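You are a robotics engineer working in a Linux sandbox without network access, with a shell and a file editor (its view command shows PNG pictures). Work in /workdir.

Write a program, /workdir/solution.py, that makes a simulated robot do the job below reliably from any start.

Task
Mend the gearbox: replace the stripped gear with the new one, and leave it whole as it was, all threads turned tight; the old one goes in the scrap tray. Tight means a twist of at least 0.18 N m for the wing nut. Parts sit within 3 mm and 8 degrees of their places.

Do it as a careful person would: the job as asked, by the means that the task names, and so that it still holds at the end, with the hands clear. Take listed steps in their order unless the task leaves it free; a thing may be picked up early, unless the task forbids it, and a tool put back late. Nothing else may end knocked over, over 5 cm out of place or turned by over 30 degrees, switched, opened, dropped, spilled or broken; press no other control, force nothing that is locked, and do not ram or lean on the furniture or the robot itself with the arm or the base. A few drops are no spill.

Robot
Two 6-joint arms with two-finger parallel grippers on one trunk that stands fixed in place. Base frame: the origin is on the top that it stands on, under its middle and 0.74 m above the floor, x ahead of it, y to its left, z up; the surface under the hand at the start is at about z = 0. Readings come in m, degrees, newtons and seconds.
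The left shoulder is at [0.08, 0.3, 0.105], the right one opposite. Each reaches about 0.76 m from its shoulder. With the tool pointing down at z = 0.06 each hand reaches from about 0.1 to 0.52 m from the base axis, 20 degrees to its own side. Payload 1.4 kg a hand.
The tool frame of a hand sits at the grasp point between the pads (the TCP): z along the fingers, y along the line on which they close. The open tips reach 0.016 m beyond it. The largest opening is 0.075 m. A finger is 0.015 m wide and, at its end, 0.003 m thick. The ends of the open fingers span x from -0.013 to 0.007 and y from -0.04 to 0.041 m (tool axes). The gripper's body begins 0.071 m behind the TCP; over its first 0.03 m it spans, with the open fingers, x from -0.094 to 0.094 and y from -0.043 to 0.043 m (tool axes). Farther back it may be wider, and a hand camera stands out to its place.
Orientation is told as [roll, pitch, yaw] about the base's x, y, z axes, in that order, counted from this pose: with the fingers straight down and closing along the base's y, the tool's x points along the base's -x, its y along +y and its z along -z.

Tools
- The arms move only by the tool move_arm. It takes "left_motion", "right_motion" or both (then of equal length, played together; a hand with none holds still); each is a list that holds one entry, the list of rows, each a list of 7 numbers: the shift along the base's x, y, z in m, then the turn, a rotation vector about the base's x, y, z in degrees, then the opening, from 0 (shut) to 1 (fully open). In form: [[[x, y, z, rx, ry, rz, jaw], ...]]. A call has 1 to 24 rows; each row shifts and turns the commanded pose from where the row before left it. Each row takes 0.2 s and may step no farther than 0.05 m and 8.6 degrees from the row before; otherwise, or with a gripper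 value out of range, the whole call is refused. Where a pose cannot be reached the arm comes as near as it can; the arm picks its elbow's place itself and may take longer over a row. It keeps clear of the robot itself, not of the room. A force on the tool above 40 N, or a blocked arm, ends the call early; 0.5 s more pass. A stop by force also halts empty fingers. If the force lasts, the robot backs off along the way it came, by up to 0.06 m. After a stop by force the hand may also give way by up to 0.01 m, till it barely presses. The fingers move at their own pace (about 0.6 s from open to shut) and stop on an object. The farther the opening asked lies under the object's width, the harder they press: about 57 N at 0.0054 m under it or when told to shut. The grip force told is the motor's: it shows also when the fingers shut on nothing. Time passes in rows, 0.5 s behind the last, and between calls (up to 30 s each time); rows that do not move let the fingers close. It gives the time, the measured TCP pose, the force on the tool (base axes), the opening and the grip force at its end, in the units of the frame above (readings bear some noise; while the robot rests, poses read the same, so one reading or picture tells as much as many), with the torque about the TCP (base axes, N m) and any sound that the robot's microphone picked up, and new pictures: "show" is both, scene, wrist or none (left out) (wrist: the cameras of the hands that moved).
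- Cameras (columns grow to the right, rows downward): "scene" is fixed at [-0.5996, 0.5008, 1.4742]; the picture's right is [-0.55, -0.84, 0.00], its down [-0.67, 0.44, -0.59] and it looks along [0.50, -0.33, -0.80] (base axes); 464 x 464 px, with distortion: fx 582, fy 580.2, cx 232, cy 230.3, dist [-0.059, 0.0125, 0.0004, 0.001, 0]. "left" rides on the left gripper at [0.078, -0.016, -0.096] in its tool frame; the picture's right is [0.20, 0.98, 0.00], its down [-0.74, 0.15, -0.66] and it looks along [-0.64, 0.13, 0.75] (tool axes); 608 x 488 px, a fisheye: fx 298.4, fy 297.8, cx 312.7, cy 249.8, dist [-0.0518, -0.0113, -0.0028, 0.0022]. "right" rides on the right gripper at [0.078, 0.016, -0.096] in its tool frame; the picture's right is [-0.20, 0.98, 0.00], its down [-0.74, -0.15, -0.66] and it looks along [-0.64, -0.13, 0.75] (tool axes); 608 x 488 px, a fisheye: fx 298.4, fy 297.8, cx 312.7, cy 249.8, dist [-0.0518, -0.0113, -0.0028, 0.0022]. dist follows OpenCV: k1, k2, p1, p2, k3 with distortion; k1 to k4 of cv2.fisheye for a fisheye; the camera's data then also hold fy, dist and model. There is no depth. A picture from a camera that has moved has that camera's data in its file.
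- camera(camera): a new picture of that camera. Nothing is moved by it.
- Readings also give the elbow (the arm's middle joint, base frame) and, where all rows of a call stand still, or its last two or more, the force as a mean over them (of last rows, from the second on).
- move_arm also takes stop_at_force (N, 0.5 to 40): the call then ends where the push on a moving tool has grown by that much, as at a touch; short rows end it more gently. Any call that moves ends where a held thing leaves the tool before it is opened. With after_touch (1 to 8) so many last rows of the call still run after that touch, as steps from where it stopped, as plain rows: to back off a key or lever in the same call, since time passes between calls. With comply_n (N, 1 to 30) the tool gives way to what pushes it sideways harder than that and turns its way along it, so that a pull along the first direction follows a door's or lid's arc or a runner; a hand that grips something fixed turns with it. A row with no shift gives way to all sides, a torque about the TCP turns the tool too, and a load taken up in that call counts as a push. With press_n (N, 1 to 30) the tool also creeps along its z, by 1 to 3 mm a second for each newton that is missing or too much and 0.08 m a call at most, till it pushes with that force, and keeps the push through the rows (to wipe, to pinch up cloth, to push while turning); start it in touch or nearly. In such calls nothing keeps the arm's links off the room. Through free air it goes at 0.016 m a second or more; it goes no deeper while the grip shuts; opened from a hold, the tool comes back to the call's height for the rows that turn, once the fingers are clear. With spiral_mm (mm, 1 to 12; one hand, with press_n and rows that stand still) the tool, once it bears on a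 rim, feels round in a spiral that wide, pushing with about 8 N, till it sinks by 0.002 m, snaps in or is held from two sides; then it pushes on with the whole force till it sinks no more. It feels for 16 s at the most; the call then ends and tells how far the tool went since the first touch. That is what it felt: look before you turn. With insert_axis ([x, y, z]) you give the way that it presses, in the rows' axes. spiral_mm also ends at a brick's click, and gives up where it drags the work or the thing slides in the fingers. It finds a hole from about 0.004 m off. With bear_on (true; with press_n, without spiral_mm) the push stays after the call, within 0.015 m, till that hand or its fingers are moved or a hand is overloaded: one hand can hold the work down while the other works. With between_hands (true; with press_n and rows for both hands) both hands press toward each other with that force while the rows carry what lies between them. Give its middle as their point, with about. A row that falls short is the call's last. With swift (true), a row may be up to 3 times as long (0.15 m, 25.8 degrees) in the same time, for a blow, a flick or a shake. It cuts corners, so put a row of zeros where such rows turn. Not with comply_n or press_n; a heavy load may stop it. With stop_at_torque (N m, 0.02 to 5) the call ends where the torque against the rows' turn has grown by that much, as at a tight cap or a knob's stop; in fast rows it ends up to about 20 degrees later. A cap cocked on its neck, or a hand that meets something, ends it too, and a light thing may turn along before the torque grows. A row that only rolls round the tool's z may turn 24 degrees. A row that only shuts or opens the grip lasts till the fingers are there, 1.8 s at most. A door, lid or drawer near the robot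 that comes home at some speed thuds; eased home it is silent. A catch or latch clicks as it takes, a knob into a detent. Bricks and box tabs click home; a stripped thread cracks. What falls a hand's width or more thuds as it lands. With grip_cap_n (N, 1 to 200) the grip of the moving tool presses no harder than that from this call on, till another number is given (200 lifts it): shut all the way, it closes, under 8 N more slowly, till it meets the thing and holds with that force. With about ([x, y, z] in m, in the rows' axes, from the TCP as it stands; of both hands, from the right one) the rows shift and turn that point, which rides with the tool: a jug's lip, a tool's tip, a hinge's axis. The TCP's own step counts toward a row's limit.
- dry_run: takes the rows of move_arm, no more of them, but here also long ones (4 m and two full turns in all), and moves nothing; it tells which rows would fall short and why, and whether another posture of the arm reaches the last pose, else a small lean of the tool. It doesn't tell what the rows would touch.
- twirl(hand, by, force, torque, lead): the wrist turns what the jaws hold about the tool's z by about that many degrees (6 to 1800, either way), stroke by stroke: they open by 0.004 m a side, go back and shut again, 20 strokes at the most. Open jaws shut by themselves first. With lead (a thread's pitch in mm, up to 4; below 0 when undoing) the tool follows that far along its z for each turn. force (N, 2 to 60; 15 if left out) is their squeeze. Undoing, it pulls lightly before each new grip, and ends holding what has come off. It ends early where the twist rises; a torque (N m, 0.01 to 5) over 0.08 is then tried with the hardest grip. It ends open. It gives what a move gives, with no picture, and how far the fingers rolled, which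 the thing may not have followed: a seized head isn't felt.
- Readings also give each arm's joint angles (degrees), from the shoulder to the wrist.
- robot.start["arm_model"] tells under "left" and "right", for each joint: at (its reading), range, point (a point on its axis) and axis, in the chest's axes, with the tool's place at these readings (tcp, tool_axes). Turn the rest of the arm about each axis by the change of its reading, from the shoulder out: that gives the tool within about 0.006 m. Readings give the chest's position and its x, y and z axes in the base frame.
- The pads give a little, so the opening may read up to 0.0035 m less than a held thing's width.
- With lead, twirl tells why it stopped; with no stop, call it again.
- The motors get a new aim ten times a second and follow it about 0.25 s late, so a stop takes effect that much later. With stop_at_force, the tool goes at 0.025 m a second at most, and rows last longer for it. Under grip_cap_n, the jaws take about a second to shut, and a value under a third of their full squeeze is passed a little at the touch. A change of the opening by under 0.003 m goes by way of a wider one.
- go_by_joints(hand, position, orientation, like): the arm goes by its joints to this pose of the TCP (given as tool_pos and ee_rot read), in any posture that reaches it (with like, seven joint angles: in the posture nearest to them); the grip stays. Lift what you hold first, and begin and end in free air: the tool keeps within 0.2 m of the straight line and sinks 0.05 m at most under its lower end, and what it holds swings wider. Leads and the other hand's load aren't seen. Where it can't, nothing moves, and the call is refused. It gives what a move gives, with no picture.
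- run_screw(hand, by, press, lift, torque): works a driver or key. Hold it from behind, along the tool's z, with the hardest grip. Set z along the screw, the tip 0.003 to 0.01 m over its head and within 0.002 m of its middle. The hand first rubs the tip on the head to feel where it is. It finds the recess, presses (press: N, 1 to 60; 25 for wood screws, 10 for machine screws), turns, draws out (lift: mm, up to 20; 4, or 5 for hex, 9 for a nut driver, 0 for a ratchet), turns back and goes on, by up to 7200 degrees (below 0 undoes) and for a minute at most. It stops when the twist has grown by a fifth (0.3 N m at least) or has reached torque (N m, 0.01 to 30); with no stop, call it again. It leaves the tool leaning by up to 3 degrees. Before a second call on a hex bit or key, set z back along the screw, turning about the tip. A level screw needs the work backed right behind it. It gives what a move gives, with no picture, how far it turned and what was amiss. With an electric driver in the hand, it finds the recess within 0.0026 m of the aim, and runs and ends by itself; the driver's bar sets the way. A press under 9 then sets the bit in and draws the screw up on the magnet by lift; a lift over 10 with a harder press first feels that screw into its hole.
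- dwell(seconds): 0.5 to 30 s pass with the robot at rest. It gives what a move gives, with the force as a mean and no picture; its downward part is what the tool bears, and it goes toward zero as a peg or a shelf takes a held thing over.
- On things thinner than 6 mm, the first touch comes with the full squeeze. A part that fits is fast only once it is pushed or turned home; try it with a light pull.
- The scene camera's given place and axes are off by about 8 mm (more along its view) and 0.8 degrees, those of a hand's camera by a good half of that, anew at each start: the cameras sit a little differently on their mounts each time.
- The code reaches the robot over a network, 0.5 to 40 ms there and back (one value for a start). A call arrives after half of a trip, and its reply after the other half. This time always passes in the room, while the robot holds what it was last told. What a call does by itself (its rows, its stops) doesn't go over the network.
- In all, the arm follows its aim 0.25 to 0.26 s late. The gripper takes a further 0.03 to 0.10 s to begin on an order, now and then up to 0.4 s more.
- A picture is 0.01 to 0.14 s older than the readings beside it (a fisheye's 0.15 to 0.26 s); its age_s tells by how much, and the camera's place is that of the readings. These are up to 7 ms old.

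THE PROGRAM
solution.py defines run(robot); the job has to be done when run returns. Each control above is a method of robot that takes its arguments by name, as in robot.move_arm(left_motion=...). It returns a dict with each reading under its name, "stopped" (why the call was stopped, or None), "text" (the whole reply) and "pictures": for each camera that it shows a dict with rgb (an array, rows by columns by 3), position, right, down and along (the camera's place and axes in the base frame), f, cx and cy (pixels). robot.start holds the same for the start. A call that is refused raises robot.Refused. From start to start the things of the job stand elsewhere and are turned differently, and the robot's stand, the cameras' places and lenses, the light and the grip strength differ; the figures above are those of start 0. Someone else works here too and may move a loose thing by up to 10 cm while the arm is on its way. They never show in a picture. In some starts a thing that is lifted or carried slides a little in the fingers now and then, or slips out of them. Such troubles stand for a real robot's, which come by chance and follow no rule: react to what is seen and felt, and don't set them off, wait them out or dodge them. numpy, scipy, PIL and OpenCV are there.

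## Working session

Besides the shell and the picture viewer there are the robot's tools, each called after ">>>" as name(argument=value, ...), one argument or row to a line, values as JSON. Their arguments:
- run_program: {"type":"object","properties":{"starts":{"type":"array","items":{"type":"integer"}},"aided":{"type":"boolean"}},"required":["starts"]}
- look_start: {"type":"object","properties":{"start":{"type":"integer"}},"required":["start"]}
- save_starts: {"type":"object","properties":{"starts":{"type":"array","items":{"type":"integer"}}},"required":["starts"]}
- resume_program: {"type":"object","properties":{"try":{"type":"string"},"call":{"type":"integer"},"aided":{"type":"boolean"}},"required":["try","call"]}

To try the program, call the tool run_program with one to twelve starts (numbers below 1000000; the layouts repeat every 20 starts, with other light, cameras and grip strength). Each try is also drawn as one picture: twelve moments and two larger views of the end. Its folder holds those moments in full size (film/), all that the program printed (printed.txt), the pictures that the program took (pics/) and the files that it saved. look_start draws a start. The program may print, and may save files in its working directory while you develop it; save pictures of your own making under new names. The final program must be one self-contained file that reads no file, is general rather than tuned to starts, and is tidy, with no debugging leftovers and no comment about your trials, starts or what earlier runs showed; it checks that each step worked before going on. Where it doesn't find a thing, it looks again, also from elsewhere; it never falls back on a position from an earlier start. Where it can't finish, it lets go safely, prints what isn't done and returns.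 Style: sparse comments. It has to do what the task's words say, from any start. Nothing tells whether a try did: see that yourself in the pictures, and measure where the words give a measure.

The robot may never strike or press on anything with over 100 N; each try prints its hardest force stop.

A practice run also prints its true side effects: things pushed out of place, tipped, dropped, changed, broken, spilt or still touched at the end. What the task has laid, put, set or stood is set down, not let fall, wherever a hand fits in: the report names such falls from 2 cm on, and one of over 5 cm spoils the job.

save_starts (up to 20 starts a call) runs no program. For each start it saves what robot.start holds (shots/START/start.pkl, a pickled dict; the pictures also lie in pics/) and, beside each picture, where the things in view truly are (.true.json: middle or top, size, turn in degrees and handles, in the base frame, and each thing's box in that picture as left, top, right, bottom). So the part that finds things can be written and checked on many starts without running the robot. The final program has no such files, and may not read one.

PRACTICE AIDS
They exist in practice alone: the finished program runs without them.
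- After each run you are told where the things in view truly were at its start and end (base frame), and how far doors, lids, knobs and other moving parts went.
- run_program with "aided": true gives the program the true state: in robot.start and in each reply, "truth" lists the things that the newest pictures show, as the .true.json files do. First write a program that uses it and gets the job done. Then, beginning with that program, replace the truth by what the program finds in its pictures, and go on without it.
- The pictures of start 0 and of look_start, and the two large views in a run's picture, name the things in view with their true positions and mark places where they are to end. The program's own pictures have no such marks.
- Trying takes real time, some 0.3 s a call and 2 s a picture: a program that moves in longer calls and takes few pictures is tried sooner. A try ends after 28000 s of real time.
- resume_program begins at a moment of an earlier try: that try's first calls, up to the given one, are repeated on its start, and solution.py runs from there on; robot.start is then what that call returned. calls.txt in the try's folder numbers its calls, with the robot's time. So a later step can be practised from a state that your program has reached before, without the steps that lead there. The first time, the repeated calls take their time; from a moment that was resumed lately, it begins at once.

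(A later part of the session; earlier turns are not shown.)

```bash
cd /workdir && cat src/f_job.py
```

```text
# ---------------------------------------------------------------- the job

TIGHT = .38
NUT_TILT, NUT_START = 12 * DEG, 48 * DEG
MOST_LEAN = 36 * DEG
WORK_AREA = (-.33, .12), (-.56, .62)


def centred(hold):
    """A part's pose in the tool's frame as the flat pads make it: with its axis midway between them."""
    return frame(rot(np.cross(hold[:3, 2], hold[:3, 2] * [1, 0, 1])) @ hold[:3, :3], hold[:3, 3] * [1, 0, 1])


def inside(box, p):
    """How far a point lies inside a rectangle; below zero outside it."""
    (x0, x1), (y0, y1) = box
    return min(p[0] - x0, x1 - p[0], p[1] - y0, y1 - p[1])


class Job:
    def __init__(self, robot):
        self.robot, self.arms, self.views, self.bumps, self.tray, self.kept_free = robot, {}, [], [], None, None
        self.cap, self.cover = Cap('cap', place(z=.092)), Cover('cover', place(z=.056))
        self.nuts = [Nut(f'{name} wing nut', place(*at, .0637)) for name, at in zip(('first', 'second'), STUDS)]
        self.bearing = Bearing('bearing', place(z=.069))
        self.old, self.new = Gear('stripped gear', place(z=.033)), Gear('new gear', place(z=.033))
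        self.mounted, self.loose = [self.old, self.bearing, self.cover, *self.nuts, self.cap], []

    # looking

    def gearbox(self, but=None):
        parts = [part for part in self.mounted if part is not but]
        return Gearbox([part for part in parts if self.cover not in parts or not isinstance(part, (Gear, Bearing))])

    def look(self, arm, search=False):
        """Takes a picture; measures from it what the hand holds and where the hand is."""
        view, others = arm.snap(), []
        if arm.held:
            if not isinstance(arm.held, Nut):
                self.measure_hold(arm, view)
            others = [Placed(arm.held, inv(arm.mount) @ arm.hold)]
        view.located = arm.locate(view, self.gearbox(), others, search)
        return view

    def measure_hold(self, arm, view):
        part, to_part = arm.held, adjoint(inv(arm.hold) @ frame(p=PAD))
        cov = to_part @ spread([.002, .0004, .002], [1, 4, 3]) @ to_part.T
        if not part.period:
            cov[5], cov[:, 5], cov[5, 5] = 0, 0, 1e-8
        C0 = inv(arm.mount) @ centred(arm.hold)
        others = [Placed(Shaft(), inv(view.T))]
        fit = max((Fit(view, part, C0, cov, others, s) for s in ((2, 1.2, 1.2), (8, 5, 3, 2, 1.2))), key=lambda f: f.score)
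        dev_fit('held', view, fit, inv(C0) @ fit.C)  # dev
        if fit.score > .35:
            arm.hold = arm.mount @ fit.C

    def check_guess(self, arm):
        """Overrules the guess of where the gearbox stands if the hand's camera shows it elsewhere."""
        view = arm.snap()
        view.T = inv(arm.world) @ view.T
        seen = find_gearbox(view, self.gearbox())
        if seen is not None and (norm((arm.world @ seen)[:2, 3]) > .06 or abs(yaw_of(arm.world @ seen)) > 8 * DEG):
            dev_note('OVERRULED', log(arm.world @ seen))  # dev
            arm.refer_to(seen)

    def calibrate(self, arm):
        arm.measure_mount(self.robot.start['pictures'][arm.side])
        arm.move(arm.facing(arm.base + (arm.tool[:3, 3] - arm.base) * [.8, .8, 0] + .17 * UP, 12 * DEG))
        found = 0
        for short, turn, z, tilt, spin in [(.09, 0, .19, 15, 0), (.08, 10, .17, 10, -30), (.08, -10, .17, 10, 30), (.02, 0, .17, 22, 0)] * 2:
            p = arm.polar(min(norm(arm.base) - short, .38), arm.bearing([0, 0]) + turn * DEG, z)
            arm.move(arm.leaning(arm.facing(p, tilt * DEG, spin * DEG)))
            if not found:
                self.check_guess(arm)
            found += self.look(arm, search=not found).located
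            if found == 4:
                return
        raise Trouble(f'the {arm.side} camera does not make out the gearbox')

    def aside(self, arm, r, degrees, z=0.):
        """The point at distance r from the arm's base, that many degrees to its own side."""
        return arm.polar(r, arm.outward * degrees * DEG + yaw_of(arm.world), z)

    def survey(self, arm):
        for r, degrees in ((.22, -50), (.26, -10), (.26, 30), (.24, 70)):
            p = self.aside(arm, r, degrees, .15)
            if inside(WORK_AREA, p) > 0:
                self.go(arm, arm.facing(p, 5 * DEG))
                self.views.append(self.look(arm))

    def seek(self, view, part, near, reach):
        """Updates a loose part's pose if the view shows it."""
        neighbours, others = [other for other in self.loose if other is not part], [Placed(self.gearbox(), inv(view.T))]
        if part.fallen:
            twins = [other.pose[:2, 3] for other in neighbours if type(other) is type(part)]
            fit = refit(view, part, part.pose, others) if reach < .03 else find_fallen(view, part, near, reach, others, twins)
            dev_fit('fallen ' + part.name, view, fit, view.T @ fit.C)  # dev
            if fit.score < .48 or fit.count < part.least_edges:
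                return False
            part.pose = right_way_round(view, part, view.T @ fit.C) if part is self.cap else view.T @ fit.C
            near, reach = part.pose[:2, 3], .006
            if lean_of(part.pose) > 3 * DEG or part.pose[2, 3] > PLATE_TOP + .012:
                return True
            part.fallen = False
        fit = find_part(view, part, near, reach, others, [other.pose[:2, 3] for other in neighbours])
        dev_fit(part.name, view, fit, view.T @ fit.C)  # dev
        if fit.score < (.36 if reach < .03 else .43) or fit.count < 50:
            return False
        T = view.T @ fit.C
        turn = wrap(yaw_of(T) - yaw_of(part.pose), part.period) if part.period else 0
        part.pose = place(*T[:3, 3], yaw_of(part.pose) + turn)
        return True

    def look_from(self, arm, p):
        self.go(arm, arm.leaning(arm.facing([*p[:2], max(p[2], self.floor(arm, p))])), opening=.075)
        return self.look(arm)

    def above(self, arm, part):
        near = part.pose[:2, 3]
        return arm.polar(np.clip(norm(near - arm.base[:2]), .16, .4), arm.bearing(near), .12)

    def search(self, arm, part):
        """Looks over the arm's side of the table, first where the part was last."""
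        near = part.pose[:2, 3]
        spots = [self.aside(arm, r, degrees, .15) for r, degrees in grid((.19, .29), np.arange(-50, 101, 30))]
        for p in [self.above(arm, part)] + sorted(spots, key=lambda p: norm(p[:2] - near)):
            if inside(WORK_AREA, p) > -.02:
                view = self.look_from(arm, p)
                if self.seek(view, part, near, .012):
                    return True
                if self.seek(view, part, p[:2], .12):
                    if part.fallen:
                        self.seek(self.look_from(arm, self.above(arm, part)), part, part.pose[:2, 3], .012)
                    return True
        return False

    def on_shaft(self, view, part):
        """The part's pose if the view shows it on its shaft or stud."""
        fit = find_on_shaft(view, part, [Placed(self.gearbox(but=part), inv(view.T))])
        dev_fit('shaft ' + part.name, view, fit, inv(part.seat) @ view.T @ fit.C)  # dev
        T = view.T @ fit.C
        if fit.score > .4 and fit.count > 40:
            return place(*part.seat[:2, 3], max(T[2, 3], part.seat[2, 3]), yaw_of(T))

    def spot_tray(self, view, near, reach):
        middle, score = find_tray(view, near, reach)
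        dev_note('tray', middle, round(score, 2))  # dev
        return middle if score > .2 else None

    # getting about

    def floor(self, arm, p, lean=0.):
        """The least height at which the TCP may travel over a point, with the hand leaning that much."""
        hang, radius = .016 + .02 * any(part.fallen for part in self.loose), .03
        if arm.held:
            carried, radius = arm.carried, arm.held.radius
            hang = arm.tool[2, 3] - carried[2, 3] + arm.held.droop(max(0, lean_of(carried) - 10 * DEG))
        away = min(norm(p[:2]), norm(p[:2] - [.07, -.14]) + .04) - .095 - max(radius, .33 * (lean - 15 * DEG))
        return hang + np.clip(.134 - away, .05, .134)

    def route(self, arm, T, higher=0.):
        lean = max(slant(arm.tool), slant(T))
        return arm.route(T, lambda p: self.floor(arm, p, lean) + higher)

    def go(self, arm, T, **options):
        """Travels to a pose, clear of the gearbox, the other hand and what lies on the table."""
        for other in self.arms.values():
            if other is not arm and norm(other.tool[:2, 3] - T[:2, 3]) < .3:
                self.withdraw(other)
        for higher in (0, .03):
            if arm.adrift:
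                arm.anchor()
            if arm.move(*self.route(arm, T, higher), step=.04, **options):
                return
        raise Trouble(f'the {arm.side} hand is held up on its way')

    def withdraw(self, arm):
        self.go(arm, arm.facing(self.aside(arm, .24, 25, .15), 8 * DEG))

    def nearest(self, p):
        return min(self.arms.values(), key=lambda arm: norm(arm.base[:2] - p[:2]) - .01 * arm.outward)

    def obstacles(self, but):
        """What stands round the gearbox, as upright cylinders (x, y, radius, height)."""
        out = [(*arm.base[:2], .06, .16) for arm in self.arms.values()] + [(*self.arms['left'].world[:2, 3], .07, 1.)]
        out += [(*part.pose[:2, 3], part.radius, part.pose[2, 3] + part.height) for part in self.loose if part is not but]
        return out + ([] if but is self.old else [(*self.tray, .105, .03)])

    def clearance(self, T, part):
        """How far the open hand stays from everything but the part and the bench; below zero if it would hit the bench."""
        X = apply(T, Fingers(part.opening).skin())
        if (X[:, 2] - bench_height(X) - .12 * np.linalg.norm(X - T[:3, 3], axis=1)).min() < -.007:
            return -1.
        things = self.gearbox().solids + [Drum(r, 0, h, place(x, y)) for x, y, r, h in self.obstacles(part)]
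        return min(thing.gap(X) for thing in things)

    def choose(self, arm, part, options):
        """Of (cost, pose) pairs, the cheapest pose that leaves the hand room and that the arm can get to."""
        rated = [(cost, self.clearance(T, part), T) for cost, T in options
                 if abs(wrap(heading(T) - arm.bearing(T[:3, 3]))) < 110 * DEG and arm.room(raised(T, .005)) > 0]
        for _, clearance, T in sorted(rated, key=lambda option: option[0] - min(option[1], .02)):
            inward = frame(p=arm.base - arm.polar(.005, arm.bearing(T[:3, 3]), .003)) @ T
            with suppress(OutOfReach):
                if clearance > 0 and arm.passes([*self.route(arm, arm.leaning(raised(T, .04))), T, inward]):
                    return T

    def stance(self, arm, part):
        """The heading and the least tilt with which the arm can carry a part up and down the shaft."""
        if isinstance(part, Nut):
            return 90 * DEG, NUT_TILT
        yaw = 0. if part is self.cover else arm.bearing([0, 0])
        for tilt in np.arange(0, 36) * DEG:
            if arm.room(place(z=SHAFT_TOP + .014) @ part.grasp(yaw, tilt)) > (.5 + .4 * part.weight) * DEG:
                return yaw, tilt
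        raise Trouble(f'the {arm.side} hand cannot reach the shaft')

    # taking and leaving

    def close_on(self, arm, part, T):
        arm.settle(T, .001, 3)
        arm.rest(opening=0)
        if abs(arm.width - part.width) > .003:
            arm.grip(part.opening)
            return False
        self.take(arm, part)
        return True

    def take(self, arm, part):
        arm.held, arm.hold, part.fallen = part, centred(inv(arm.tool) @ part.pose), False
        self.move_to([], part)

    def move_to(self, group, part):
        for old in (self.mounted, self.loose):
            if part in old:
                old.remove(part)
        group.append(part)

    def let_go(self, arm, rise):
        part, arm.load = arm.held, 0.
        arm.rest()
        part.pose, arm.held = arm.carried, None
        arm.grip(part.opening)
        arm.move(arm.leaning(raised(arm.tool, rise)), step=.012, free=False)

    def take_off(self, arm, part):
        z = part.pose[2, 3]
        T = place(z=z) @ part.grasp(*self.stance(arm, part))
        self.go(arm, arm.leaning(raised(T, max(.035, .137 - z - part.tip))), opening=part.opening)
        self.look(arm)
        for _ in range(3):
            arm.move(T, step=.012)
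            self.look(arm)
            if self.close_on(arm, part, T):
                break
            arm.move(arm.leaning(raised(T, .03)), step=.012)
        else:
            raise Trouble(f'the fingers do not get hold of the {part.name}')
        self.look(arm)
        arm.load = part.weight
        self.draw_up(arm, raised(T, SHAFT_TOP - z))

    def draw_up(self, arm, T):
        """Lifts the held part past the pose T, where it leaves the shaft."""
        for extra in (.013, .018, .025):
            arm.move(arm.leaning(raised(T, extra)), step=.008, free=False)
            self.look(arm)
            if arm.carried[2, 3] > SHAFT_TOP + .006:
                return
        raise Trouble(f'the {arm.held.name} does not come off the shaft')

    def free_spots(self, arm, part):
        """Places on the table or the plate where the part can wait, the best first."""
        things = np.vstack([np.array(self.obstacles(part))[:, :3], FOOTPRINT])
        if self.kept_free is not None and part is not self.cover and self.cover in self.mounted:
            things = np.vstack([things, [*self.kept_free[:2], self.cover.radius]])
        spots = []
        for r, degrees in grid(np.arange(.18, .39, .02), np.arange(-60, 121, 5)):
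            p = self.aside(arm, r, degrees)
            edge = inside(PLATE, p)
            p[2] = PLATE_TOP * (edge > 0)
            gap = min((np.hypot(*(things[:, :2] - p[:2]).T) - things[:, 2]).min(), abs(edge) + .015) - max(part.radius, .03)
            if gap > .02 and inside(WORK_AREA, p) > 0 and WORK_AREA[0][0] + part.radius < p[0] < 0:
                spots.append((.5 * norm(p) - 2 * min(gap, .06) + abs(r - .29) + 3 * max(0, .22 - r) + 10 * p[2], p))
        return (p for _, p in sorted(spots, key=lambda spot: spot[0]) if self.is_clear(p, part.radius + .012))

    def is_clear(self, spot, radius):
        if any(norm(spot - bump) < .08 for bump in self.bumps):
            return False
        for view in sorted(self.views, key=lambda view: norm(view.T[:3, 3] + .2 * view.T[:3, 2] - spot))[:3]:
            edges = clutter(view, spot, radius)
            if edges is not None:
                return edges < .45
        return False

    def upright(self, arm, p, facing):
        """The tool's pose at about that heading that stands the held part at p, as upright as the hand's lean allows."""
        T = inv(arm.hold)
        excess = max(0, slant(T) - MOST_LEAN)
        T = frame(rot(T[:3, 1] * np.copysign(excess, -T[2, 0])), arm.held.droop(excess) * UP) @ T
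        return place(*p, wrap(facing - heading(T))) @ T

    def set_down(self, arm, p):
        part = arm.held
        T = self.choose(arm, part, [(.008 * abs(spin) ** 1.5, self.upright(arm, p, arm.bearing(p) + spin)) for spin in span(100, 20) * DEG])
< truncated lines 305-407 >
...part.seat, None, 0.
        arm.grip(part.opening)
        part.pose, part.fallen = place(*at[:2, 3], 0, yaw_of(at)), bool(part.slants)
        self.move_to(self.loose, part)
        if norm(at[:2, 3] - part.seat[:2, 3]) < .18:
            view = self.look_from(arm, part.seat[:3, 3])
            pose = self.on_shaft(view, part)
            if pose is None:
                self.seek(view, part, part.seat[:2, 3], .14)
            else:
                part.pose, part.fallen = pose, False
                self.move_to(self.mounted, part)

    # putting together

    def over_seat(self, arm, facing, z):
        """The tool's pose that has the held part in line with its seat, its underside at height z."""
        part = arm.held
        turn = wrap(facing - heading(part.seat @ inv(arm.hold)))
        if part.period and not isinstance(part, Nut):
            turn -= wrap(turn, part.period)
        return place(*part.seat[:2, 3], z, turn) @ inv(arm.hold)

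    def enter(self, arm, facing):
        """Threads the held part's bore over the end of the shaft."""
        self.go(arm, arm.leaning(self.over_seat(arm, facing, SHAFT_TOP + .013)))
        self.look(arm)
        for dx, dy in [(0, 0), (0, 0), (1, 0), (-1, 0), (0, 1), (0, -1), (2, 0), (-2, 0)]:
            arm.move(arm.leaning(self.over_seat(arm, facing, SHAFT_TOP + .006)), step=.006)
            self.look(arm)
            arm.dip(frame(p=rot([0, 0, facing]) @ [.0012 * dx, .0012 * dy, 0]) @ self.over_seat(arm, facing, SHAFT_TOP), .004, .01)
            self.look(arm)
            dev_note('ENTER', arm.held.name, (log(arm.carried) * [1e3, 1e3, 1e3, 57.3, 57.3, 57.3]).round(1))  # dev
            if arm.carried[2, 3] < SHAFT_TOP - .004:
                return norm(arm.carried[:2, 3]) < .008
        return False

    def snap_home(self, arm, T, press):
        """Pushes the cap onto its catch and tries it with a light pull."""
        for force in (press, -3):
            arm.move(T, step=.005, free=False, press=force)
        self.look(arm)
        dev_note('SNAP', (log(arm.carried) * [1e3, 1e3, 1e3, 57.3, 57.3, 57.3]).round(1), arm.reply[arm.side + '_force'], tr('spline cap'))  # dev
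        return arm.carried[2, 3] < self.cap.seat[2, 3] + .002

    def push_home(self, arm, facing):
        """Slides the held part down the shaft, rocking it where teeth or studs are in the way."""
        part, z = arm.held, arm.held.seat[2, 3]
        if part.period:
            arm.move(self.over_seat(arm, facing, z + .028), step=.006, free=False)
            self.look(arm)
            arm.settle(self.over_seat(arm, facing, z + .028), .001, 2)
        for wiggle in (0, 2, 4, 8, 16, 32):
            T = self.over_seat(arm, facing, z)
            if wiggle:
                turns = [place(yaw=s * wiggle * DEG) @ raised(T, max(0, -arm.error(T)[2] - .004)) for s in (1, -1, 0)]
                arm.move(*turns, step=.006, free=False, press=3)
            arm.move(T, step=.005, free=False, press=6 + wiggle / 2)
            self.look(arm)
            dev_note('SEAT', part.name, (log(arm.carried) * [1e3, 1e3, 1e3, 57.3, 57.3, 57.3]).round(1), arm.reply[arm.side + '_force'], tr(part.name))  # dev
            if arm.carried[2, 3] < z + .0022 if part is not self.cap else self.snap_home(arm, T, 14 + wiggle / 2):
                return True
        return False

    def put_on(self, arm):
        part = arm.held
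        facing, z = self.stance(arm, part)[0], part.seat[2, 3]
        try:
            home = self.enter(arm, facing) and self.push_home(arm, facing)
        except OutOfReach:
            home = False
        if not home:
            self.draw_up(arm, raised(arm.tool, SHAFT_TOP - arm.carried[2, 3]))
            raise Misfit(f'the {part.name} does not go home')
        self.let_go(arm, .14 - z - part.tip)
        part.pose = part.seat
        self.mounted.append(part)
        seen = self.on_shaft(self.look(arm), part)
        if seen is None:
            raise Lost(f'the {part.name} is not to be seen on the shaft')
        if seen[2, 3] > z + .005:
            part.pose = seen
            raise Misfit(f'the {part.name} does not stay home')

    # wing nuts

    def spin(self, arm, nut):
        """The hand's heading, counted from the line from the arm's base to the nut's stud."""
        return wrap(heading(arm.tool) - arm.bearing(nut.seat[:3, 3]))

    def at_nut(self, arm, nut, spin, z):
        """The tool's pose for a nut whose underside is at height z."""
        facing = arm.bearing(nut.seat[:3, 3]) + spin
        if arm.held:
            return self.over_seat(arm, facing, z)
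        return place(*nut.seat[:2, 3], max(z, nut.seat[2, 3] + .0015)) @ nut.grasp(facing, NUT_TILT)

    def along_wings(self, arm, nut, middle):
        """The spin, within a quarter turn of middle, that has the wings between the pads."""
        return wrap(find_turn(self.look(arm), nut) + 90 * DEG - arm.bearing(nut.seat[:3, 3]) - middle, np.pi) + middle

    def swing(self, arm, nut, spin, z, step=23, then=(), hold=1, **options):
        """Turns the hand about the nut's stud, step degrees to a row."""
        start = self.spin(arm, nut)
        spins = np.linspace(start, spin, int(abs(spin - start) / (step * DEG)) + 2)[1:]
        return arm.move(*[self.at_nut(arm, nut, s, z) for s in spins], *then, step=1, hold=hold, swift=step > 8.5, **options)

    def regrip(self, arm, nut, spin, z):
        """Opens the fingers, swings them round well above the cover and takes the nut again."""
        nut.pose = place(*nut.seat[:2, 3], z)
        arm.rest()
        for within in (.002, .001, .001, .001, .001):
            T = self.at_nut(arm, nut, spin, z)
            self.swing(arm, nut, spin, max(z, nut.seat[2, 3] + .007), then=[T], opening=.05)
            if norm(arm.error(T)[:3]) > 1.5 * within:
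                arm.settle(T, within, 3)
            arm.rest(opening=0)
            if abs(arm.width - nut.width) < .003:
                return
            dev_note('MISS', arm.width, (arm.error(T)[:3] * 1e3).round(1))  # dev
            z += .0015 * np.sign(arm.width - nut.width)
            arm.grip(.05)
            spin = self.along_wings(arm, nut, np.clip(spin, -15 * DEG, 15 * DEG))
        raise Trouble(f'the fingers do not get hold of the {nut.name}')

    def comes_free(self, arm, low):
        """Tries with a light pull whether the nut in the fingers, held at height low before, is off its thread."""
        arm.move(raised(arm.tool, .008), step=.003, free=False)
        dev_note('PULL', round((arm.tool[2, 3] - low) * 1000, 1), arm.reply[arm.side + '_force'], tr('wing nut'))  # dev
        return arm.tool[2, 3] > low + .0045

    def unscrew(self, arm, nut):
        z = nut.pose[2, 3]
        self.go(arm, arm.leaning(self.at_nut(arm, nut, 0, z + .04)), opening=.06)
        spin = self.along_wings(arm, nut, -15 * DEG)
        arm.move(self.at_nut(arm, nut, 0, z + .006), step=.008)
        self.look(arm)
        for _ in range(24):
            self.regrip(arm, nut, spin, z)
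            low, hold = arm.tool[2, 3], inv(arm.tool) @ place(*nut.seat[:2, 3], z, heading(arm.tool) + 90 * DEG)
            self.swing(arm, nut, 90 * DEG, z + .009, free=False)
            dev_note('UNDO', arm.width, round((arm.tool[2, 3] - low) * 1000, 1), arm.reply[arm.side + '_force'], tr('wing nut'))  # dev
            if arm.tool[2, 3] > low + .002 and self.comes_free(arm, low + .001):
                nut.pose = arm.tool @ hold
                self.take(arm, nut)
                arm.move(arm.leaning(raised(arm.tool, .02)), step=.008, free=False)
                return
            z, spin = min(z + .0005, STUD_TOP), -90 * DEG
        raise Trouble(f'the {nut.name} does not come off')

    def start_thread(self, arm):
        """Sets the held nut on its stud and turns it until a light pull shows that it has caught."""
        nut = arm.held
        spin = np.clip(wrap(NUT_START - arm.bearing(nut.seat[:3, 3]) - 45 * DEG, np.pi) + 45 * DEG, -10 * DEG, 95 * DEG)
        for shift in (0, .002, -.002, 0, .004, -.004):
            self.go(arm, arm.leaning(self.at_nut(arm, nut, spin, STUD_TOP + .015)))
            self.measure_hold(arm, self.look(arm))
            hold, arm.hold = arm.hold, frame(p=[shift, 0, 0]) @ arm.hold
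            arm.move(self.at_nut(arm, nut, spin, STUD_TOP + .008), step=.006)
            self.look(arm)
            arm.dip(self.at_nut(arm, nut, spin, STUD_TOP), .004, .005, .0008)
            self.swing(arm, nut, -90 * DEG, STUD_TOP - .002, 8, press=3, free=False, stop_at_torque=.25)
            if not self.comes_free(arm, arm.tool[2, 3] - .001):
                return
            arm.hold = hold
        arm.move(arm.leaning(raised(arm.tool, .02)), step=.008, free=False)
        raise Misfit(f'the {nut.name} does not catch the thread')

    def tighten(self, arm, nut, z, idle):
        """Turns on in small steps till the twist is enough, or the wrist is at its end."""
        for spin in np.arange(self.spin(arm, nut) - 4 * DEG, -106 * DEG, -4 * DEG):
            arm.move(self.at_nut(arm, nut, spin, z), step=1, hold=1, free=False)
            twist = arm.reply[arm.side + '_moment'][2] - idle
            dev_note('TIGHT', round(twist, 2), np.degrees(arm.q_aim - arm.q)[5].round(1), round(self.spin(arm, nut) / DEG), tr('wing nut'))  # dev
            if twist > TIGHT:
                return True
        return False

    def screw_on(self, arm):
        nut = arm.held
        self.start_thread(arm)
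        arm.held, nut.pose = None, nut.seat
        self.mounted.append(nut)
        z, idle, snug = STUD_TOP - .0005, [], False
        for stroke in range(24):
            self.regrip(arm, nut, min(self.spin(arm, nut) + np.pi, 95 * DEG), z)
            z = max(z - .0005, nut.seat[2, 3])
            free = not snug and self.swing(arm, nut, -90 * DEG, z, 8, hold=0, free=False, stop_at_torque=.1)
            twist, usual = arm.reply[arm.side + '_moment'][2], np.median(idle) if len(idle) > 2 else .1
            dev_note('RUN', stroke, free, twist, arm.width, round(self.spin(arm, nut) / DEG), tr('wing nut'))  # dev
            if free and twist < usual + .1:
                idle.append(twist)
            elif self.tighten(arm, nut, z, usual):
                break
            else:
                snug = arm.reply[arm.side + '_moment'][2] > usual + .1
        else:
            raise Trouble(f'the {nut.name} does not get tight')
        arm.rest()
        arm.grip(.05)
        arm.move(arm.leaning(raised(arm.tool, .04)), step=.01, free=False)
        self.on_shaft(self.look(arm), nut)  # dev
        if stroke < 8:
            raise Misfit(f'the {nut.name} jams before it is down')
        nut.pose = nut.seat

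    # the whole job

    def begin(self):
        guess = find_gearbox(View(self.robot.start['pictures']['scene']), self.gearbox())
        for side in ('right', 'left'):
            arm = self.arms[side] = Arm(self.robot, side, AHEAD if guess is None else guess)
            self.calibrate(arm)
            self.survey(arm)
            guess = inv(arm.world)
        ahead = [(view, view.T[:2, 3] + .12 * view.T[:2, 2] / norm(view.T[:2, 2])) for view in self.views]
        self.tray, score = max((find_tray(view, near, .14) for view, near in ahead), key=lambda found: found[1])
        dev_note('tray', self.tray, score)  # dev
        if score < .2:
            raise Trouble('the scrap tray is not to be seen')
        if not (any(self.seek(view, self.new, near, .15) for view, near in ahead[::-1]) or any(self.search(self.arms[side], self.new) for side in ('left', 'right'))):
            raise Trouble('the new gear is not to be seen')
        self.loose.append(self.new)
        self.kept_free = next(self.free_spots(self.nearest([0, 0]), self.cover), None)

    def handle(self, part, leave):
        """Takes the part from where it is and hands it to leave; after a slip or a misfit it is taken again."""
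        arm = own = self.nearest(self.tray if part is self.old else part.pose[:2, 3] if part is self.new else part.seat[:2, 3])
        for _ in range(6):
            try:
                if arm.held:
                    self.park(arm)
                if part not in self.mounted:
                    self.fetch(arm, part, anyhow=leave == self.park)
                elif isinstance(part, Nut):
                    self.unscrew(arm, part)
                else:
                    self.take_off(arm, part)
                if arm is own or not (part is self.old or isinstance(part, Nut)):
                    return leave(arm)
                self.park(arm)
                arm = own
            except Lost as trouble:
                dev_note('LOST', part.name, arm.tool[:3, 3], arm.reply['text'][-300:]), dev_mark('lost', self)  # dev
                last = trouble
                self.recover(arm, part)
            except Elsewhere as trouble:
                dev_note('ELSEWHERE', trouble)  # dev
                last, arm = trouble, next(other for other in self.arms.values() if other is not arm)
            except Misfit as trouble:
                dev_note('MISFIT', trouble), dev_mark('misfit', self)  # dev
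                last = trouble
        raise last

    def steps(self):
        for part in (self.cap, *self.nuts, self.cover, self.bearing):
            yield f'take off the {part.name}', part, self.park
        yield 'scrap the stripped gear', self.old, self.scrap
        for part in (self.new, self.bearing, self.cover, *self.nuts[::-1], self.cap):
            yield f'fit the {part.name}', part, self.screw_on if isinstance(part, Nut) else self.put_on

    def put_by(self, arm):
        """Parks what the hand holds, unless it is on the gearbox."""
        if arm.held and (norm((arm.carried - arm.held.seat)[:2, 3]) > .01 or arm.carried[2, 3] > SHAFT_TOP):
            self.park(arm)

    def lower(self, arm):
        """Lets what the hand holds down onto whatever is below it."""
        if arm.held:
            arm.move(raised(arm.tool, -arm.carried[2, 3]), step=.005, free=False, stop_at_force=10)

    def release(self, arm):
        arm.held, arm.load = None, 0.
        arm.rest(opening=max(arm.width + .015, .05))

    def stand_down(self):
        """Puts down what the hands still hold and takes them clear."""
        for arm in self.arms.values():
            for act in (self.put_by, self.lower, self.release, self.withdraw):
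                try:
                    act(arm)
                except (Trouble, self.robot.Refused) as trouble:
                    print(f'While clearing the {arm.side} hand: {trouble}.')


def run(robot):
    job = Job(robot)
    steps = list(job.steps())
    try:
        job.begin()
        while steps:
            job.handle(*steps[0][1:])
            steps.pop(0)
        print('The gearbox is mended.')
    except (Trouble, robot.Refused) as trouble:
        print(f'Stopped: {trouble}. Not done: {", ".join(step[0] for step in steps)}.')
    job.stand_down()
```

```bash
cd /workdir && cat src/e_arm.py
```

```text
# ---------------------------------------------------------------- the arms

class Trouble(Exception):
    pass


class Lost(Trouble):
    """A part has slipped out of the fingers."""


class Elsewhere(Trouble):
    """A loose part is not where this arm can see and take it."""


class OutOfReach(Trouble):
    def __init__(self, arm, T):
        super().__init__(f'the {arm.side} hand cannot reach {np.round(T[:3, 3], 3)}')


class Misfit(Trouble):
    """A part does not go into its place as it is held."""


class Arm:
    """Moves a hand in the world frame, learning from its camera how far the readings are off.

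    The filter's state: the base's pose, each joint's offset, gain and flex, the camera's mount,
    and a local error that fades as the arm moves on.
    """
    FLEX = np.array([-.36, -.07, -.06, -.13, -.15, -.41])
    FRICTION = np.array([.3, .78, .98, .62, .55, .5]) * DEG
    STIFFNESS = np.array([80., 80, 80, 5, 5, 5])
    SCATTER = np.array([.15, .15, .15, .2, .2, .25]) * DEG
    SLOWNESS = np.array([0, 0, 0, .45, .45, .45])
    LOCAL = spread(.0005, .14)
    CALM = 3  # still rows after which the arm is at rest even in the camera's delayed picture

    def __init__(self, robot, side, gearbox):
        self.robot, self.side, self.chain = robot, side, Chain(robot.start, side)
        self.refer_to(gearbox)
        self.mount, self.outward = mount(side), 1 if side == 'left' else -1
        self.x = np.zeros(36)
        self.P = np.diag(np.r_[.02, .02, .005, np.array([.6, 1.2, 2.5, 1, 1, 1, 3.5, 1.5, 1.5]) * DEG,
                               [.006] * 3, [.012] * 3, np.abs(self.FLEX) * .4, [.0015] * 3, [.25 * DEG] * 3, [0] * 6] ** 2)
        self.P[30:, 30:] = self.LOCAL
        self.drag = np.c_[np.zeros(6), self.FRICTION]
        self.drag_cov = np.array([np.diag([.6 * DEG, .2 * f]) ** 2 for f in self.FRICTION])
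        self.jaw, self.aim, self.adrift, self.load = 1., None, False, 0.
        self.held, self.hold = None, None
        self.read(robot.start)
        self.q_start, self.q_seen = self.q, self.q
        self.senses = np.sign(self.chain.axes[:, 2])

    def refer_to(self, gearbox):
        self.world = inv(gearbox)
        self.base = apply(self.world, self.chain.points[0] * [1, 1, 0])

    def read(self, reply):
        s = self.side
        self.reply, self.width = reply, reply[s + '_width']
        R = Rotation.from_euler('xyz', reply[s + '_ee_rot'], degrees=True).as_matrix() @ DOWN
        self.reading = frame(R, reply[s + '_tool_pos'])
        q = np.radians(reply[s + '_joint angles'])[Chain.JOINTS]
        fine = self.chain.solve(self.reading, q)
        self.q = q if fine is None else fine
        if self.aim is None:
            self.aim, self.q_aim = self.reading, self.q
        self.lag = np.clip(self.q_aim - self.q, -4 * DEG, 4 * DEG)

    @property
    def flex(self):
        return self.FLEX + self.x[18:24]

    def fade(self, q):
        return np.exp(-np.abs(q - self.q_seen).max() / (25 * DEG))

    def camera_at(self, q, lag, x):
        true_q = q + x[6:12] + x[12:18] * (q - self.q_start) + (self.FLEX + x[18:24]) * lag
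        return exp(x[:6]) @ self.world @ self.chain.pose(true_q) @ exp(x[30:] * self.fade(q)) @ self.mount @ exp(x[24:30])

    def tool_at(self, q, lag):
        return self.camera_at(q, lag, self.x) @ inv(self.mount)

    @property
    def tool(self):
        return self.tool_at(self.q, self.lag)

    @property
    def carried(self):
        return self.tool @ self.hold

    def joints_for(self, T, q, lag=0.):
        for _ in range(3):
            q = self.chain.solve(self.chain.pose(q) @ inv(self.tool_at(q, lag)) @ T, q)
            if q is None:
                return None
        return q

    def room(self, T):
        """How far the joints stay from their limits at this pose; below zero where it is out of reach."""
        bearing = self.bearing(T[:3, 3])
        q = self.joints_for(T, self.q_start + self.senses * [bearing - yaw_of(self.world), 0, 0, 0, 0, wrap(heading(T) - bearing)])
        return -1. if q is None else self.chain.room(q) - 2.5 * DEG

    def passes(self, poses):
        """Whether the arm gets through these poses without meeting a limit or the robot's body."""
        rows, last, q = [], self.aim, self.q
        for T in poses[::-(len(poses) // 20 + 1)][::-1]:
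            q = self.joints_for(T, q)
            if q is None or self.chain.room(q) < DEG:
                return False
            S = self.chain.pose(q + self.lead(q))
            rows.append([*(S - last)[:3, 3].tolist(), *np.degrees(rotvec(S[:3, :3] @ last[:3, :3].T)).tolist(), 1.])
            last = S
        return 'fall short' not in self.robot.dry_run(**{self.side + '_motion': [rows]})['text']

    def bearing(self, p):
        return np.arctan2(p[1] - self.base[1], p[0] - self.base[0])

    def polar(self, r, bearing, z):
        return self.base + [r * np.cos(bearing), r * np.sin(bearing), z]

    def facing(self, p, tilt=0., spin=0.):
        """The pose at p with the fingers tilted away from the arm's base."""
        return hand(p, self.bearing(p) + spin, tilt)

    def leaning(self, T):
        """The pose with the fingers leaned outward as far as it takes to be within reach."""
        a = self.bearing(T[:3, 3])
        for lean in np.arange(0, 46, 2) * DEG:
            S = frame(rot([lean * np.sin(a), -lean * np.cos(a), 0]) @ T[:3, :3], T[:3, 3])
            if self.room(S) > 0:
                return S
        raise OutOfReach(self, T)

    # seeing

    def snap(self):
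        view = View(self.robot.camera(camera=self.side)['pictures'][self.side])
        for body in Fingers(self.width).bodies():
            view.block(apply(inv(self.mount), body))
        view.T = self.camera_at(self.q, self.lag, self.x)
        dev_view(self, view)  # dev
        return view

    def measure_mount(self, picture):
        nominal = mount(self.side)
        cov = adjoint(nominal) @ spread([.004, .004, .007], .5) @ adjoint(nominal).T
        fits = [Fit(View(picture), Fingers(self.width), inv(nominal), cov, sigmas=(8, 4, 2, 1.2, 1.2),
                    start=frame(p=[0, 0, dz]) @ inv(nominal)) for dz in (0, -.008, .008)]
        best = max(fits, key=lambda f: f.score)
        self.mount = inv(best.C)
        return best.score

    def forget(self):
        """Fades the local error by the way that the arm has come since it was last measured."""
        fade = self.fade(self.q)
        self.x[30:] *= fade
        self.P[30:] *= fade
        self.P[:, 30:] *= fade
        self.P[30:, 30:] += self.LOCAL * (1.02 - fade ** 2)
        self.q_seen = self.q

    def touch(self, level):
        """Corrects the arm's model by the height of the surface that the fingertips rest on."""
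        tips = np.vstack([Fingers(self.width).points(side, Fingers.TIP, Fingers.HEEL) for side in (1, -1)])
        off = level - apply(self.tool, tips)[:, 2].min()
        dev_note('TOUCH', round(off * 1e3, 1), self.reply[self.side + '_force'])  # dev
        if -.012 < off < .006:
            self.forget()
            self.x[30:33] += self.tool[2, :3] * off

    def locate(self, view, shape, others=(), search=False):
        """Corrects the view's pose, and the arm's model, by the gearbox in the picture."""
        self.forget()
        C0 = inv(self.camera_at(self.q, self.lag, self.x))
        H = np.transpose([log(inv(C0) @ inv(self.camera_at(self.q, self.lag, self.x + d))) for d in np.eye(36) * 1e-4]) / 1e-4
        cov = H @ self.P @ H.T
        if search:
            turns = np.tile(np.eye(4), (31 * 31 * 5, 1, 1))
            turns[:, :3, :3] = Rotation.from_rotvec(grid(span(15, 1), span(15, 1), span(5, 2.5)), degrees=True).as_matrix()
            C, _ = match_gearbox(view, yellowness(view), turns @ C0)
            fits = [Fit(view, shape, C0, cov, others, (10, 7, 4, 2, 1.5, 1.2), frame(p=[0, 0, dz]) @ C) for dz in (0, -.012, .012)]
        else:
            fits = [Fit(view, shape, C0, cov, others, s) for s in ((3, 2, 1.2), (8, 5, 3, 2, 1.2))]
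        fit = max(fits, key=lambda f: f.score)
        dev_fit('box', view, fit, inv(C0) @ fit.C)  # dev
        if fit.score < .4 or fit.count < 40:
            return False
        info = fit.info @ np.linalg.inv(np.eye(6) + spread(.0001, .04) @ fit.info)
        seen = log(inv(C0) @ fit.C)
        gain = self.P @ H.T @ np.linalg.inv(cov)
        self.x += gain @ seen
        self.P -= gain @ (cov - np.linalg.inv(np.linalg.inv(cov) + info)) @ gain.T
        self.P = (self.P + self.P.T) / 2
        for _ in range(2):
            self.x += gain @ (seen - log(inv(C0) @ inv(self.camera_at(self.q, self.lag, self.x))))
        view.T = inv(fit.C)
        return True

    # moving

    def send(self, aims, hold=0, opening=None, **options):
        """Runs through these joint aims, one row each, after setting the fingers. False if stopped short."""
        rows, last = [], self.aim
        if opening is not None:
            self.jaw = float(np.clip(opening / .075, 0, 1))
            rows.append([0.] * 6 + [self.jaw])
        for q in aims:
            q = np.clip(q, *(self.chain.limits + [.2 * DEG, -.2 * DEG]).T)
            T = self.chain.pose(q)
            shift, turn = T[:3, 3] - last[:3, 3], np.degrees(rotvec(T[:3, :3] @ last[:3, :3].T))
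            n = int(max(norm(shift) / .049, norm(turn) / 8.5) / (3 if options.get('swift') else 1)) + 1
            rows += [[*(shift / n).tolist(), *(turn / n).tolist(), self.jaw]] * n
            last, self.q_aim = T, q
        self.aim = last
        rows += [[0.] * 6 + [self.jaw]] * hold
        for i in range(0, len(rows), 24):
            reply = self.robot.move_arm(**{self.side + '_motion': [rows[i:i + 24]]}, **options)
            short = bool(reply['stopped']) or any('out of reach' in key for key in reply)
            if short:
                self.aim, self.adrift = None, True
            self.read(reply)
            short and dev_note('SHORT', brief(reply, self.side))  # dev
            if self.held and self.width < self.held.width - .004:
                raise Lost(f'the {self.held.name} has slipped out of the fingers')
            if short:
                return False
        return True

    def anchor(self):
        """After a stop the commanded pose is only roughly known; an absolute move on the spot fixes it again."""
        q = np.clip(self.q + self.lead(self.q), *(self.chain.limits + [.5 * DEG, -.5 * DEG]).T)
        T = self.chain.pose(q)
        angles = Rotation.from_matrix(T[:3, :3] @ DOWN.T).as_euler('xyz', degrees=True)
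        try:
            reply = self.robot.go_by_joints(hand=self.side, position=T[:3, 3].tolist(), orientation=angles.tolist(),
                                            like=self.reply[self.side + '_joint angles'])
        except self.robot.Refused:
            dev_note('ANCHOR refused', _tb.format_exc()[-300:])  # dev
            return
        dev_note('ANCHOR', (np.subtract(reply[self.side + '_tool_pos'], self.reading[:3, 3]) * 1e3).round(1), np.subtract(reply[self.side + '_joint angles'], self.reply[self.side + '_joint angles']).round(1), reply['stopped'])  # dev
        self.aim, self.q_aim, self.adrift = None if reply['stopped'] else T, q, bool(reply['stopped'])
        self.read(reply)

    def lead(self, q, way=0., press=0.):
        """How far each joint's aim has to be from q to bear the load, press down and move that way."""
        lever = self.chain.walk(q + self.x[6:12])[1][2]
        return self.drag[:, 0] + way * self.drag[:, 1] + lever * (self.load - press) / self.STIFFNESS

    def learn(self, way, missing, distance, speed):
        """Updates each joint's bias and friction by what a free move has fallen short."""
        self.drag_cov[:, 0, 0] += (.05 * DEG) ** 2 + min(.01 * distance, .3 * DEG) ** 2
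        for j in np.flatnonzero(way):
            h, P = np.array([1, way[j]]), self.drag_cov[j]
            s = h @ P @ h + self.SCATTER[j] ** 2 + (.1 * speed[j]) ** 2
            gain = P @ h / s
            self.drag[j] += gain * np.clip(missing[j], -2.5 * s ** .5, 2.5 * s ** .5)
            P -= np.outer(gain, gain) * s

    def move(self, *poses, step=.03, hold=CALM, free=True, press=0., **options):
        """Moves straight from pose to pose. free: nothing touches, so what is missing at the end is friction."""
        last, path = self.tool, [self.q]
        for T in poses:
            d = log(inv(last) @ T)
            n = int(max(norm(d[:3]) / step, norm(d[3:]) / (step * 220 * DEG))) + 1
            for t in np.arange(1, n + 1) / n:
                path.append(self.joints_for(blend(last, T, t), path[-1]))
                if path[-1] is None or self.chain.room(path[-1]) < .3 * DEG:
                    raise OutOfReach(self, T)
            last = T
        path = np.array(path)
        path[0] += self.flex * self.lag
        turns = np.array([path[min(i + 2, len(path) - 1)] - path[max(0, min(i, len(path) - 4))] for i in range(len(path) - 1)])
        ways = np.sign(turns) * (np.abs(turns) > .1 * DEG)
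        leads = np.array([self.lead(q, way, press) for q, way in zip(path[1:], ways)])
        goals = path[1:] - self.flex * leads
        ahead = np.vstack([(path[2:] - path[:-2]) / 2 * self.SLOWNESS, np.zeros(6)])
        done = self.send(goals + leads + ahead, hold, **options)
        dev_note('move', len(goals), np.degrees(goals[-1] - self.q).round(2), (self.error(poses[-1]) * [1e3, 1e3, 1e3, 57.3, 57.3, 57.3]).round(1), self.reply[self.side + '_force'], self.reply.get('heard', ''))  # dev
        if done and free:
            self.learn(ways[-1], goals[-1] - self.q, norm(path[-1, :4] - path[0, :4]), path[-1] - path[-2])
        return done

    def route(self, T, floor):
        """Poses that swing round the arm's base to T, keeping the TCP above floor(p) on the way."""
        start = self.tool
        ends = np.array([[norm((S[:3, 3] - self.base)[:2]), self.bearing(S[:3, 3]), S[2, 3]] for S in (start, T)])
        spins = [wrap(heading(S) - a) for S, a in zip((start, T), ends[:, 1])]
        untwisted = [S @ frame(S[:3, :3].T @ rot([0, 0, -a - s]) @ S[:3, :3]) for S, a, s in zip((start, T), ends[:, 1], spins)]
        count = int(max(norm((T - start)[:2, 3]) / .028, abs(spins[1] - spins[0]) / (15 * DEG))) + 2
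        poses = []
        for t in np.linspace(0, 1, count):
            r, a, z = ends[0] + t * (ends[1] - ends[0])
            p = self.polar(r, a, z)
            p[2] = max(z, floor(p))
            R = rot([0, 0, a + spins[0] + t * (spins[1] - spins[0])]) @ blend(*untwisted, t)[:3, :3]
            poses.append(self.leaning(frame(R, p)))
        rising = [self.leaning(blend(start, poses[0], t)) for t in (.33, .67)] if poses[0][2, 3] > start[2, 3] + .02 else []
        sinking = [self.leaning(blend(poses[-1], T, t)) for t in (.33, .67)] if poses[-1][2, 3] > T[2, 3] + .02 else []
        return [*rising, *poses, *sinking, T]

    def error(self, T):
        here = self.tool
        return np.r_[T[:3, 3] - here[:3, 3], rotvec(T[:3, :3] @ here[:3, :3].T)]

    def settle(self, T, within=.0007, tries=6, height=.8):
        """Closes in on a pose. Each joint that moves stops a little at random, so as few as possible do."""
        weight = np.array([1, 1, height, .025, .025, .04])
        for _ in range(tries):
            e = self.error(T) * weight
            dev_note('settle', (self.error(T) * [1e3, 1e3, 1e3, 57.3, 57.3, 57.3]).round(1))  # dev
            if norm(e) < within:
                return True
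            J = self.world_jacobian() * weight[:, None]
            e -= J @ (self.flex * (self.lead(self.q) - self.lag))
            options = []
            for use in grid(*[(0, 1)] * 6)[1:]:
                d = np.linalg.lstsq(J * use, e, rcond=1e-6)[0] * use
                options.append((norm(J @ d - e) ** 2 + norm(J * use * self.SCATTER) ** 2, d))
            d = min(options, key=lambda option: option[0])[1]
            way = np.sign(d)
            goal = self.q + d - self.flex * way * self.drag[:, 1]
            self.send([goal + self.lead(goal, way)], 2)
            self.learn(way, goal - self.q, 0, d)
        return norm(self.error(T) * weight) < 2 * within

    def world_jacobian(self):
        R = self.world[:3, :3]
        J = self.chain.walk(self.q + self.x[6:12])[1]
        return np.vstack([R @ J[:3], R @ J[3:]])

    def dip(self, T, above, below, within=.0006):
        """Goes down through T from above it to below it, by the shoulder alone for a true aim."""
        q = self.joints_for(T, self.q)
        if q is None:
            raise OutOfReach(self, T)
        rise = np.eye(6)[1] / self.chain.walk(q)[1][2, 1]
        over = self.tool_at(q + rise * above, 0.)
        self.settle(over, within, height=.4)
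        if norm(self.error(over)[:2]) > .005:
            return False
        start, way = self.q + self.flex * (self.lag - self.lead(self.q)), -np.sign(rise)
        depth = self.tool[2, 3] - T[2, 3] + below
        goals = [start - rise * d for d in np.linspace(0, depth, int(depth / .003) + 2)[1:]]
        done = self.send([q + self.lead(q, way) for q in goals], self.CALM)
        dev_note('dip', (self.error(T) * [1e3, 1e3, 1e3, 57.3, 57.3, 57.3]).round(1), self.reply[self.side + '_force'], self.reply.get('heard', ''))  # dev
        return done

    def rest(self, hold=0, **options):
        """Takes the strain off the joints."""
        return self.send([self.q + self.lead(self.q)], hold, **options)

    def grip(self, opening, **options):
        return self.send([], opening=opening, **options)
```

```bash
cd /workdir && sed -n 300,412p src/f_job.py
```

```text
        return place(*p, wrap(facing - heading(T))) @ T

    def set_down(self, arm, p):
        part = arm.held
        T = self.choose(arm, part, [(.008 * abs(spin) ** 1.5, self.upright(arm, p, arm.bearing(p) + spin)) for spin in span(100, 20) * DEG])
        if T is None:
            return False
        self.go(arm, arm.leaning(raised(T, .025)))
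        self.look(arm)
        T = self.upright(arm, p, heading(T))
        arm.move(raised(T, -.005), step=.005, free=False)
        if arm.tool[2, 3] > T[2, 3] + .012:
            self.bumps.append(p)
            return False
        self.let_go(arm, .05)
        self.loose.append(part)
        part.fallen = bool(part.slants) and slant(arm.hold) > MOST_LEAN
        self.seek(self.look(arm), part, p, .05 if part.fallen else .015)
        return True

    def park(self, arm):
        if not any(self.set_down(arm, spot) for spot in self.free_spots(arm, arm.held)):
            raise Trouble(f'there is no room for the {arm.held.name}')

    def scrap(self, arm):
        moved = False
        for _ in range(4):
            self.go(arm, arm.leaning(self.upright(arm, [*self.tray, .08], arm.bearing(self.tray))))
            view = self.look(arm)
            for solid in arm.held.solids:
                rims = np.vstack([circle(solid.r, z, step=.02)[0] for z in (solid.z0, solid.z1)])
                view.block(apply(inv(arm.mount) @ arm.hold, rims))
            seen = self.spot_tray(view, self.tray, .12)
            if seen is None:
                continue
            there = norm(seen - self.tray) < .025
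            if moved or not there:
                self.tray, moved = seen, True
            if there and self.set_down(arm, np.r_[self.tray, .004]):
                return
        raise Trouble('the stripped gear does not go into the tray')

    def best_grasp(self, arm, part, yaw, tilt):
        options = []
        for turn in np.arange(0, 2 * np.pi - 1e-6, part.period or 15 * DEG):
            T = part.pose @ part.grasp(yaw + turn, tilt)
            options.append((.004 * abs(wrap(heading(T) - arm.bearing(T[:3, 3]))) if part.period else .04 * abs(wrap(turn)), T))
        return self.choose(arm, part, options)

    def any_grasp(self, arm, part, yaw):
        """A grasp, with the fingers closing about level, that is good enough to move the part and to right it as far as can be."""
        options, skin = [], Fingers(part.opening).skin()
        for turn, tilt, shallower in grid(np.arange(0, 2 * np.pi - 1e-6, part.grasps_apart), span(165, 7.5) * DEG, (0, .002, .004)):
            T = part.pose @ raised(part.grasp(yaw + turn, tilt), shallower)
            roll, spin = abs(T[2, 1]), wrap(heading(T) - arm.bearing(T[:3, 3]))
            if roll < .37 and slant(T) < 50 * DEG and Placed(part, part.pose).gap(apply(T, skin)) > 0:
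                regrasps = abs(tilt) // (MOST_LEAN + 26 * DEG)
                cost = .05 * roll + .01 * slant(T) + .012 * abs(tilt - .1) + .03 * regrasps + .004 * abs(spin) + 1.5 * shallower
                options.append((cost, T))
        return self.choose(arm, part, options)

    def reach_down(self, arm, part, T):
        """Brings the open fingers round a loose part; before a low grasp they feel where the table is."""
        if not arm.move(raised(T, .003), step=.01):
            return False
        if part.tip < .004 and not part.fallen:
            arm.move(raised(T, -.008), step=.004, free=False, press=2)
            arm.rest(arm.CALM)
            arm.touch(bench_height(part.pose[:3, 3]))
        return True

    def pick_up(self, arm, part, T):
        """Takes a loose part at about the grasp T; False if it is not where it was or the fingers miss it."""
        grasp, was = inv(part.pose) @ T, part.pose
        self.go(arm, arm.leaning(raised(T, .04)), opening=part.opening)
        if not self.seek(self.look(arm), part, was[:2, 3], .012) or norm(log(inv(was) @ part.pose)[3:]) > 15 * DEG:
            return False
        if not (self.reach_down(arm, part, part.pose @ grasp) and self.seek(self.look(arm), part, part.pose[:2, 3], .006)
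                and self.close_on(arm, part, part.pose @ grasp)):
            arm.move(arm.leaning(raised(arm.tool, .05)), step=.012)
            return False
        self.look(arm)
        arm.load = part.weight
        arm.move(arm.leaning(raised(arm.tool, .035)), step=.01, free=False)
        return True

    def fetch(self, arm, part, anyhow=False):
        """Picks a loose part up, anyhow or held the way it has to be for the gearbox; for that it may first be set down anew."""
        yaw, tilt = self.stance(arm, part)
        for _ in range(8):
            if not self.search(arm, part):
                raise Elsewhere(f'the {part.name} is not to be seen')
            fitting = None if part.fallen else self.best_grasp(arm, part, yaw, tilt)
            T = self.any_grasp(arm, part, yaw) if fitting is None else fitting
            if T is None:
                raise Elsewhere(f'the {part.name} is out of reach')
            grasp = inv(part.pose) @ T
            dev_note('GRASP', fitting is not None, (log(grasp @ frame(DOWN)) * [1e3, 1e3, 1e3, 57.3, 57.3, 57.3]).round(0), 'lean', round(180 - lean_of(T) / DEG), 'clear', round(self.clearance(T, part) * 1e3))  # dev
            if self.pick_up(arm, part, T):
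                dev_note('HELD', round(lean_of(grasp @ arm.hold) / DEG, 1))  # dev
                if anyhow and slant(arm.hold) < MOST_LEAN or T is fitting and lean_of(grasp @ arm.hold) < 7 * DEG:
                    return
                self.park(arm)
        raise Trouble(f'the fingers do not get hold of the {part.name}')

    def recover(self, arm, part):
        """Finds out whether a part that has got away is on its shaft or stud; if not, it counts as fallen."""
        at, arm.held, arm.load = arm.carried if arm.held else part.seat, None, 0.
        arm.grip(part.opening)
        part.pose, part.fallen = place(*at[:2, 3], 0, yaw_of(at)), bool(part.slants)
        self.move_to(self.loose, part)
        if norm(at[:2, 3] - part.seat[:2, 3]) < .18:
            view = self.look_from(arm, part.seat[:3, 3])
```

```bash
cd /workdir && cat dev/build.py dev/sm.sh dev/lg.sh dev/sub.py exp/full.py; ls runs | tail -30; df -h /workdir | tail -1; nproc; free -g
```

```text
# build.py main.py [markfile]  -> dev solution ;  build.py final
import sys,glob,base64,zlib,re
src=''.join(open(f).read() for f in sorted(glob.glob('/workdir/src/[a-z]_*.py')))
if sys.argv[1]=='final':
    src=''.join(l for l in src.splitlines(True) if not l.rstrip().endswith('# dev')).rstrip()+'\n'
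    out=sys.argv[2] if len(sys.argv)>2 else '/workdir/solution.py'
    open(out,'w').write(src); sys.exit()
src+=open('/workdir/dev/hooks.py').read()
if len(sys.argv)>2:
    n=int(sys.argv[2][:-4].split('_')[-1]); print('call',n)
    src+=f'_N0={n}\n_STATE={base64.b64encode(zlib.compress(open(sys.argv[2],"rb").read()))!r}\n'
src+=open(sys.argv[1]).read()+'''
def run(robot):
    robot = Log(robot)
    try: main(robot)
    except Exception: dev_note(_tb.format_exc()); print(_tb.format_exc()[-600:])
    finally: dev_save()
'''
compile(src,'s','exec'); open('/workdir/solution.py','w').write(src)
#!/bin/bash
for d in /workdir/runs/$1_*; do echo "== $(basename $d) $(tail -1 $d/dev.txt)"; grep "MISFIT\|FAIL\|LOST\|MISS\|SNAP\|SHORT" $d/dev.txt | grep -v "torque against\|twist" | sed 's/time_s.*stop/stop/' | cut -c1-${W:-170}; done
#!/bin/bash
# lg.sh run [from to] : condensed log
f=/workdir/runs/$1/dev.txt
if [ -z "$2" ]; then grep -v " view \| move \| settle \| fit box\| fit held\|^ \|MARK\|^[0-9]* dip\|UNDO\| RUN \|TIGHT" $f | sed 's/| left_joint.*stops so/| stops so/;s/| right_joint.*stops so/| stops so/' | cut -c1-${W:-170}
else awk -v a=$2 -v b=$3 '$1>=a && $1<=b && $2!="view"' $f | cut -c1-${W:-170}; fi
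def sub(p,*pairs):
    s=open(p).read()
    for a,b in pairs:
        assert s.count(a)==1,(s.count(a),a)
        s=s.replace(a,b)
    open(p,'w').write(s)
def main(robot):
    if '_STATE' in globals(): J=dev_load(robot)
    else:
        J=Job(robot); J.stage=0; J.begin(); dev_mark('s0',J)
    try:
        for A in J.arms.values():
            if A.held and A.width < A.held.width-.004: J.recover(A,A.held)
        for k,(name,part,leave) in list(enumerate(J.steps()))[J.stage:globals().get('UNTIL',99)]:
            dev_note('STEP',k,name,_D.get('time'))
            J.handle(part,leave); J.stage=k+1; dev_mark(f's{k+1}',J)
        dev_note('DONE'); print('DONE')
    except Trouble as e:
        dev_note('FAIL',e,_tb.format_exc()); print('FAIL',e)
        dev_mark('fail',J)
        for A in J.arms.values(): A.snap()
    J.stand_down()
037_start10
037_start11
037_start12
037_start13
037_start8
037_start9
038_start148
038_start149
038_start150
038_start151
038_start152
038_start153
038_start154
038_start155
038_start156
038_start157
038_start158
038_start159
039_start160
039_start161
039_start162
039_start163
039_start164
039_start165
039_start166
039_start167
039_start168
039_start169
039_start170
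039_start171
/dev/vda        252G   22G   60G  27% /
2
               total        used        free      shared  buff/cache   available
Mem:               3           0           3           0           0           3
Swap:              0           0           0
```

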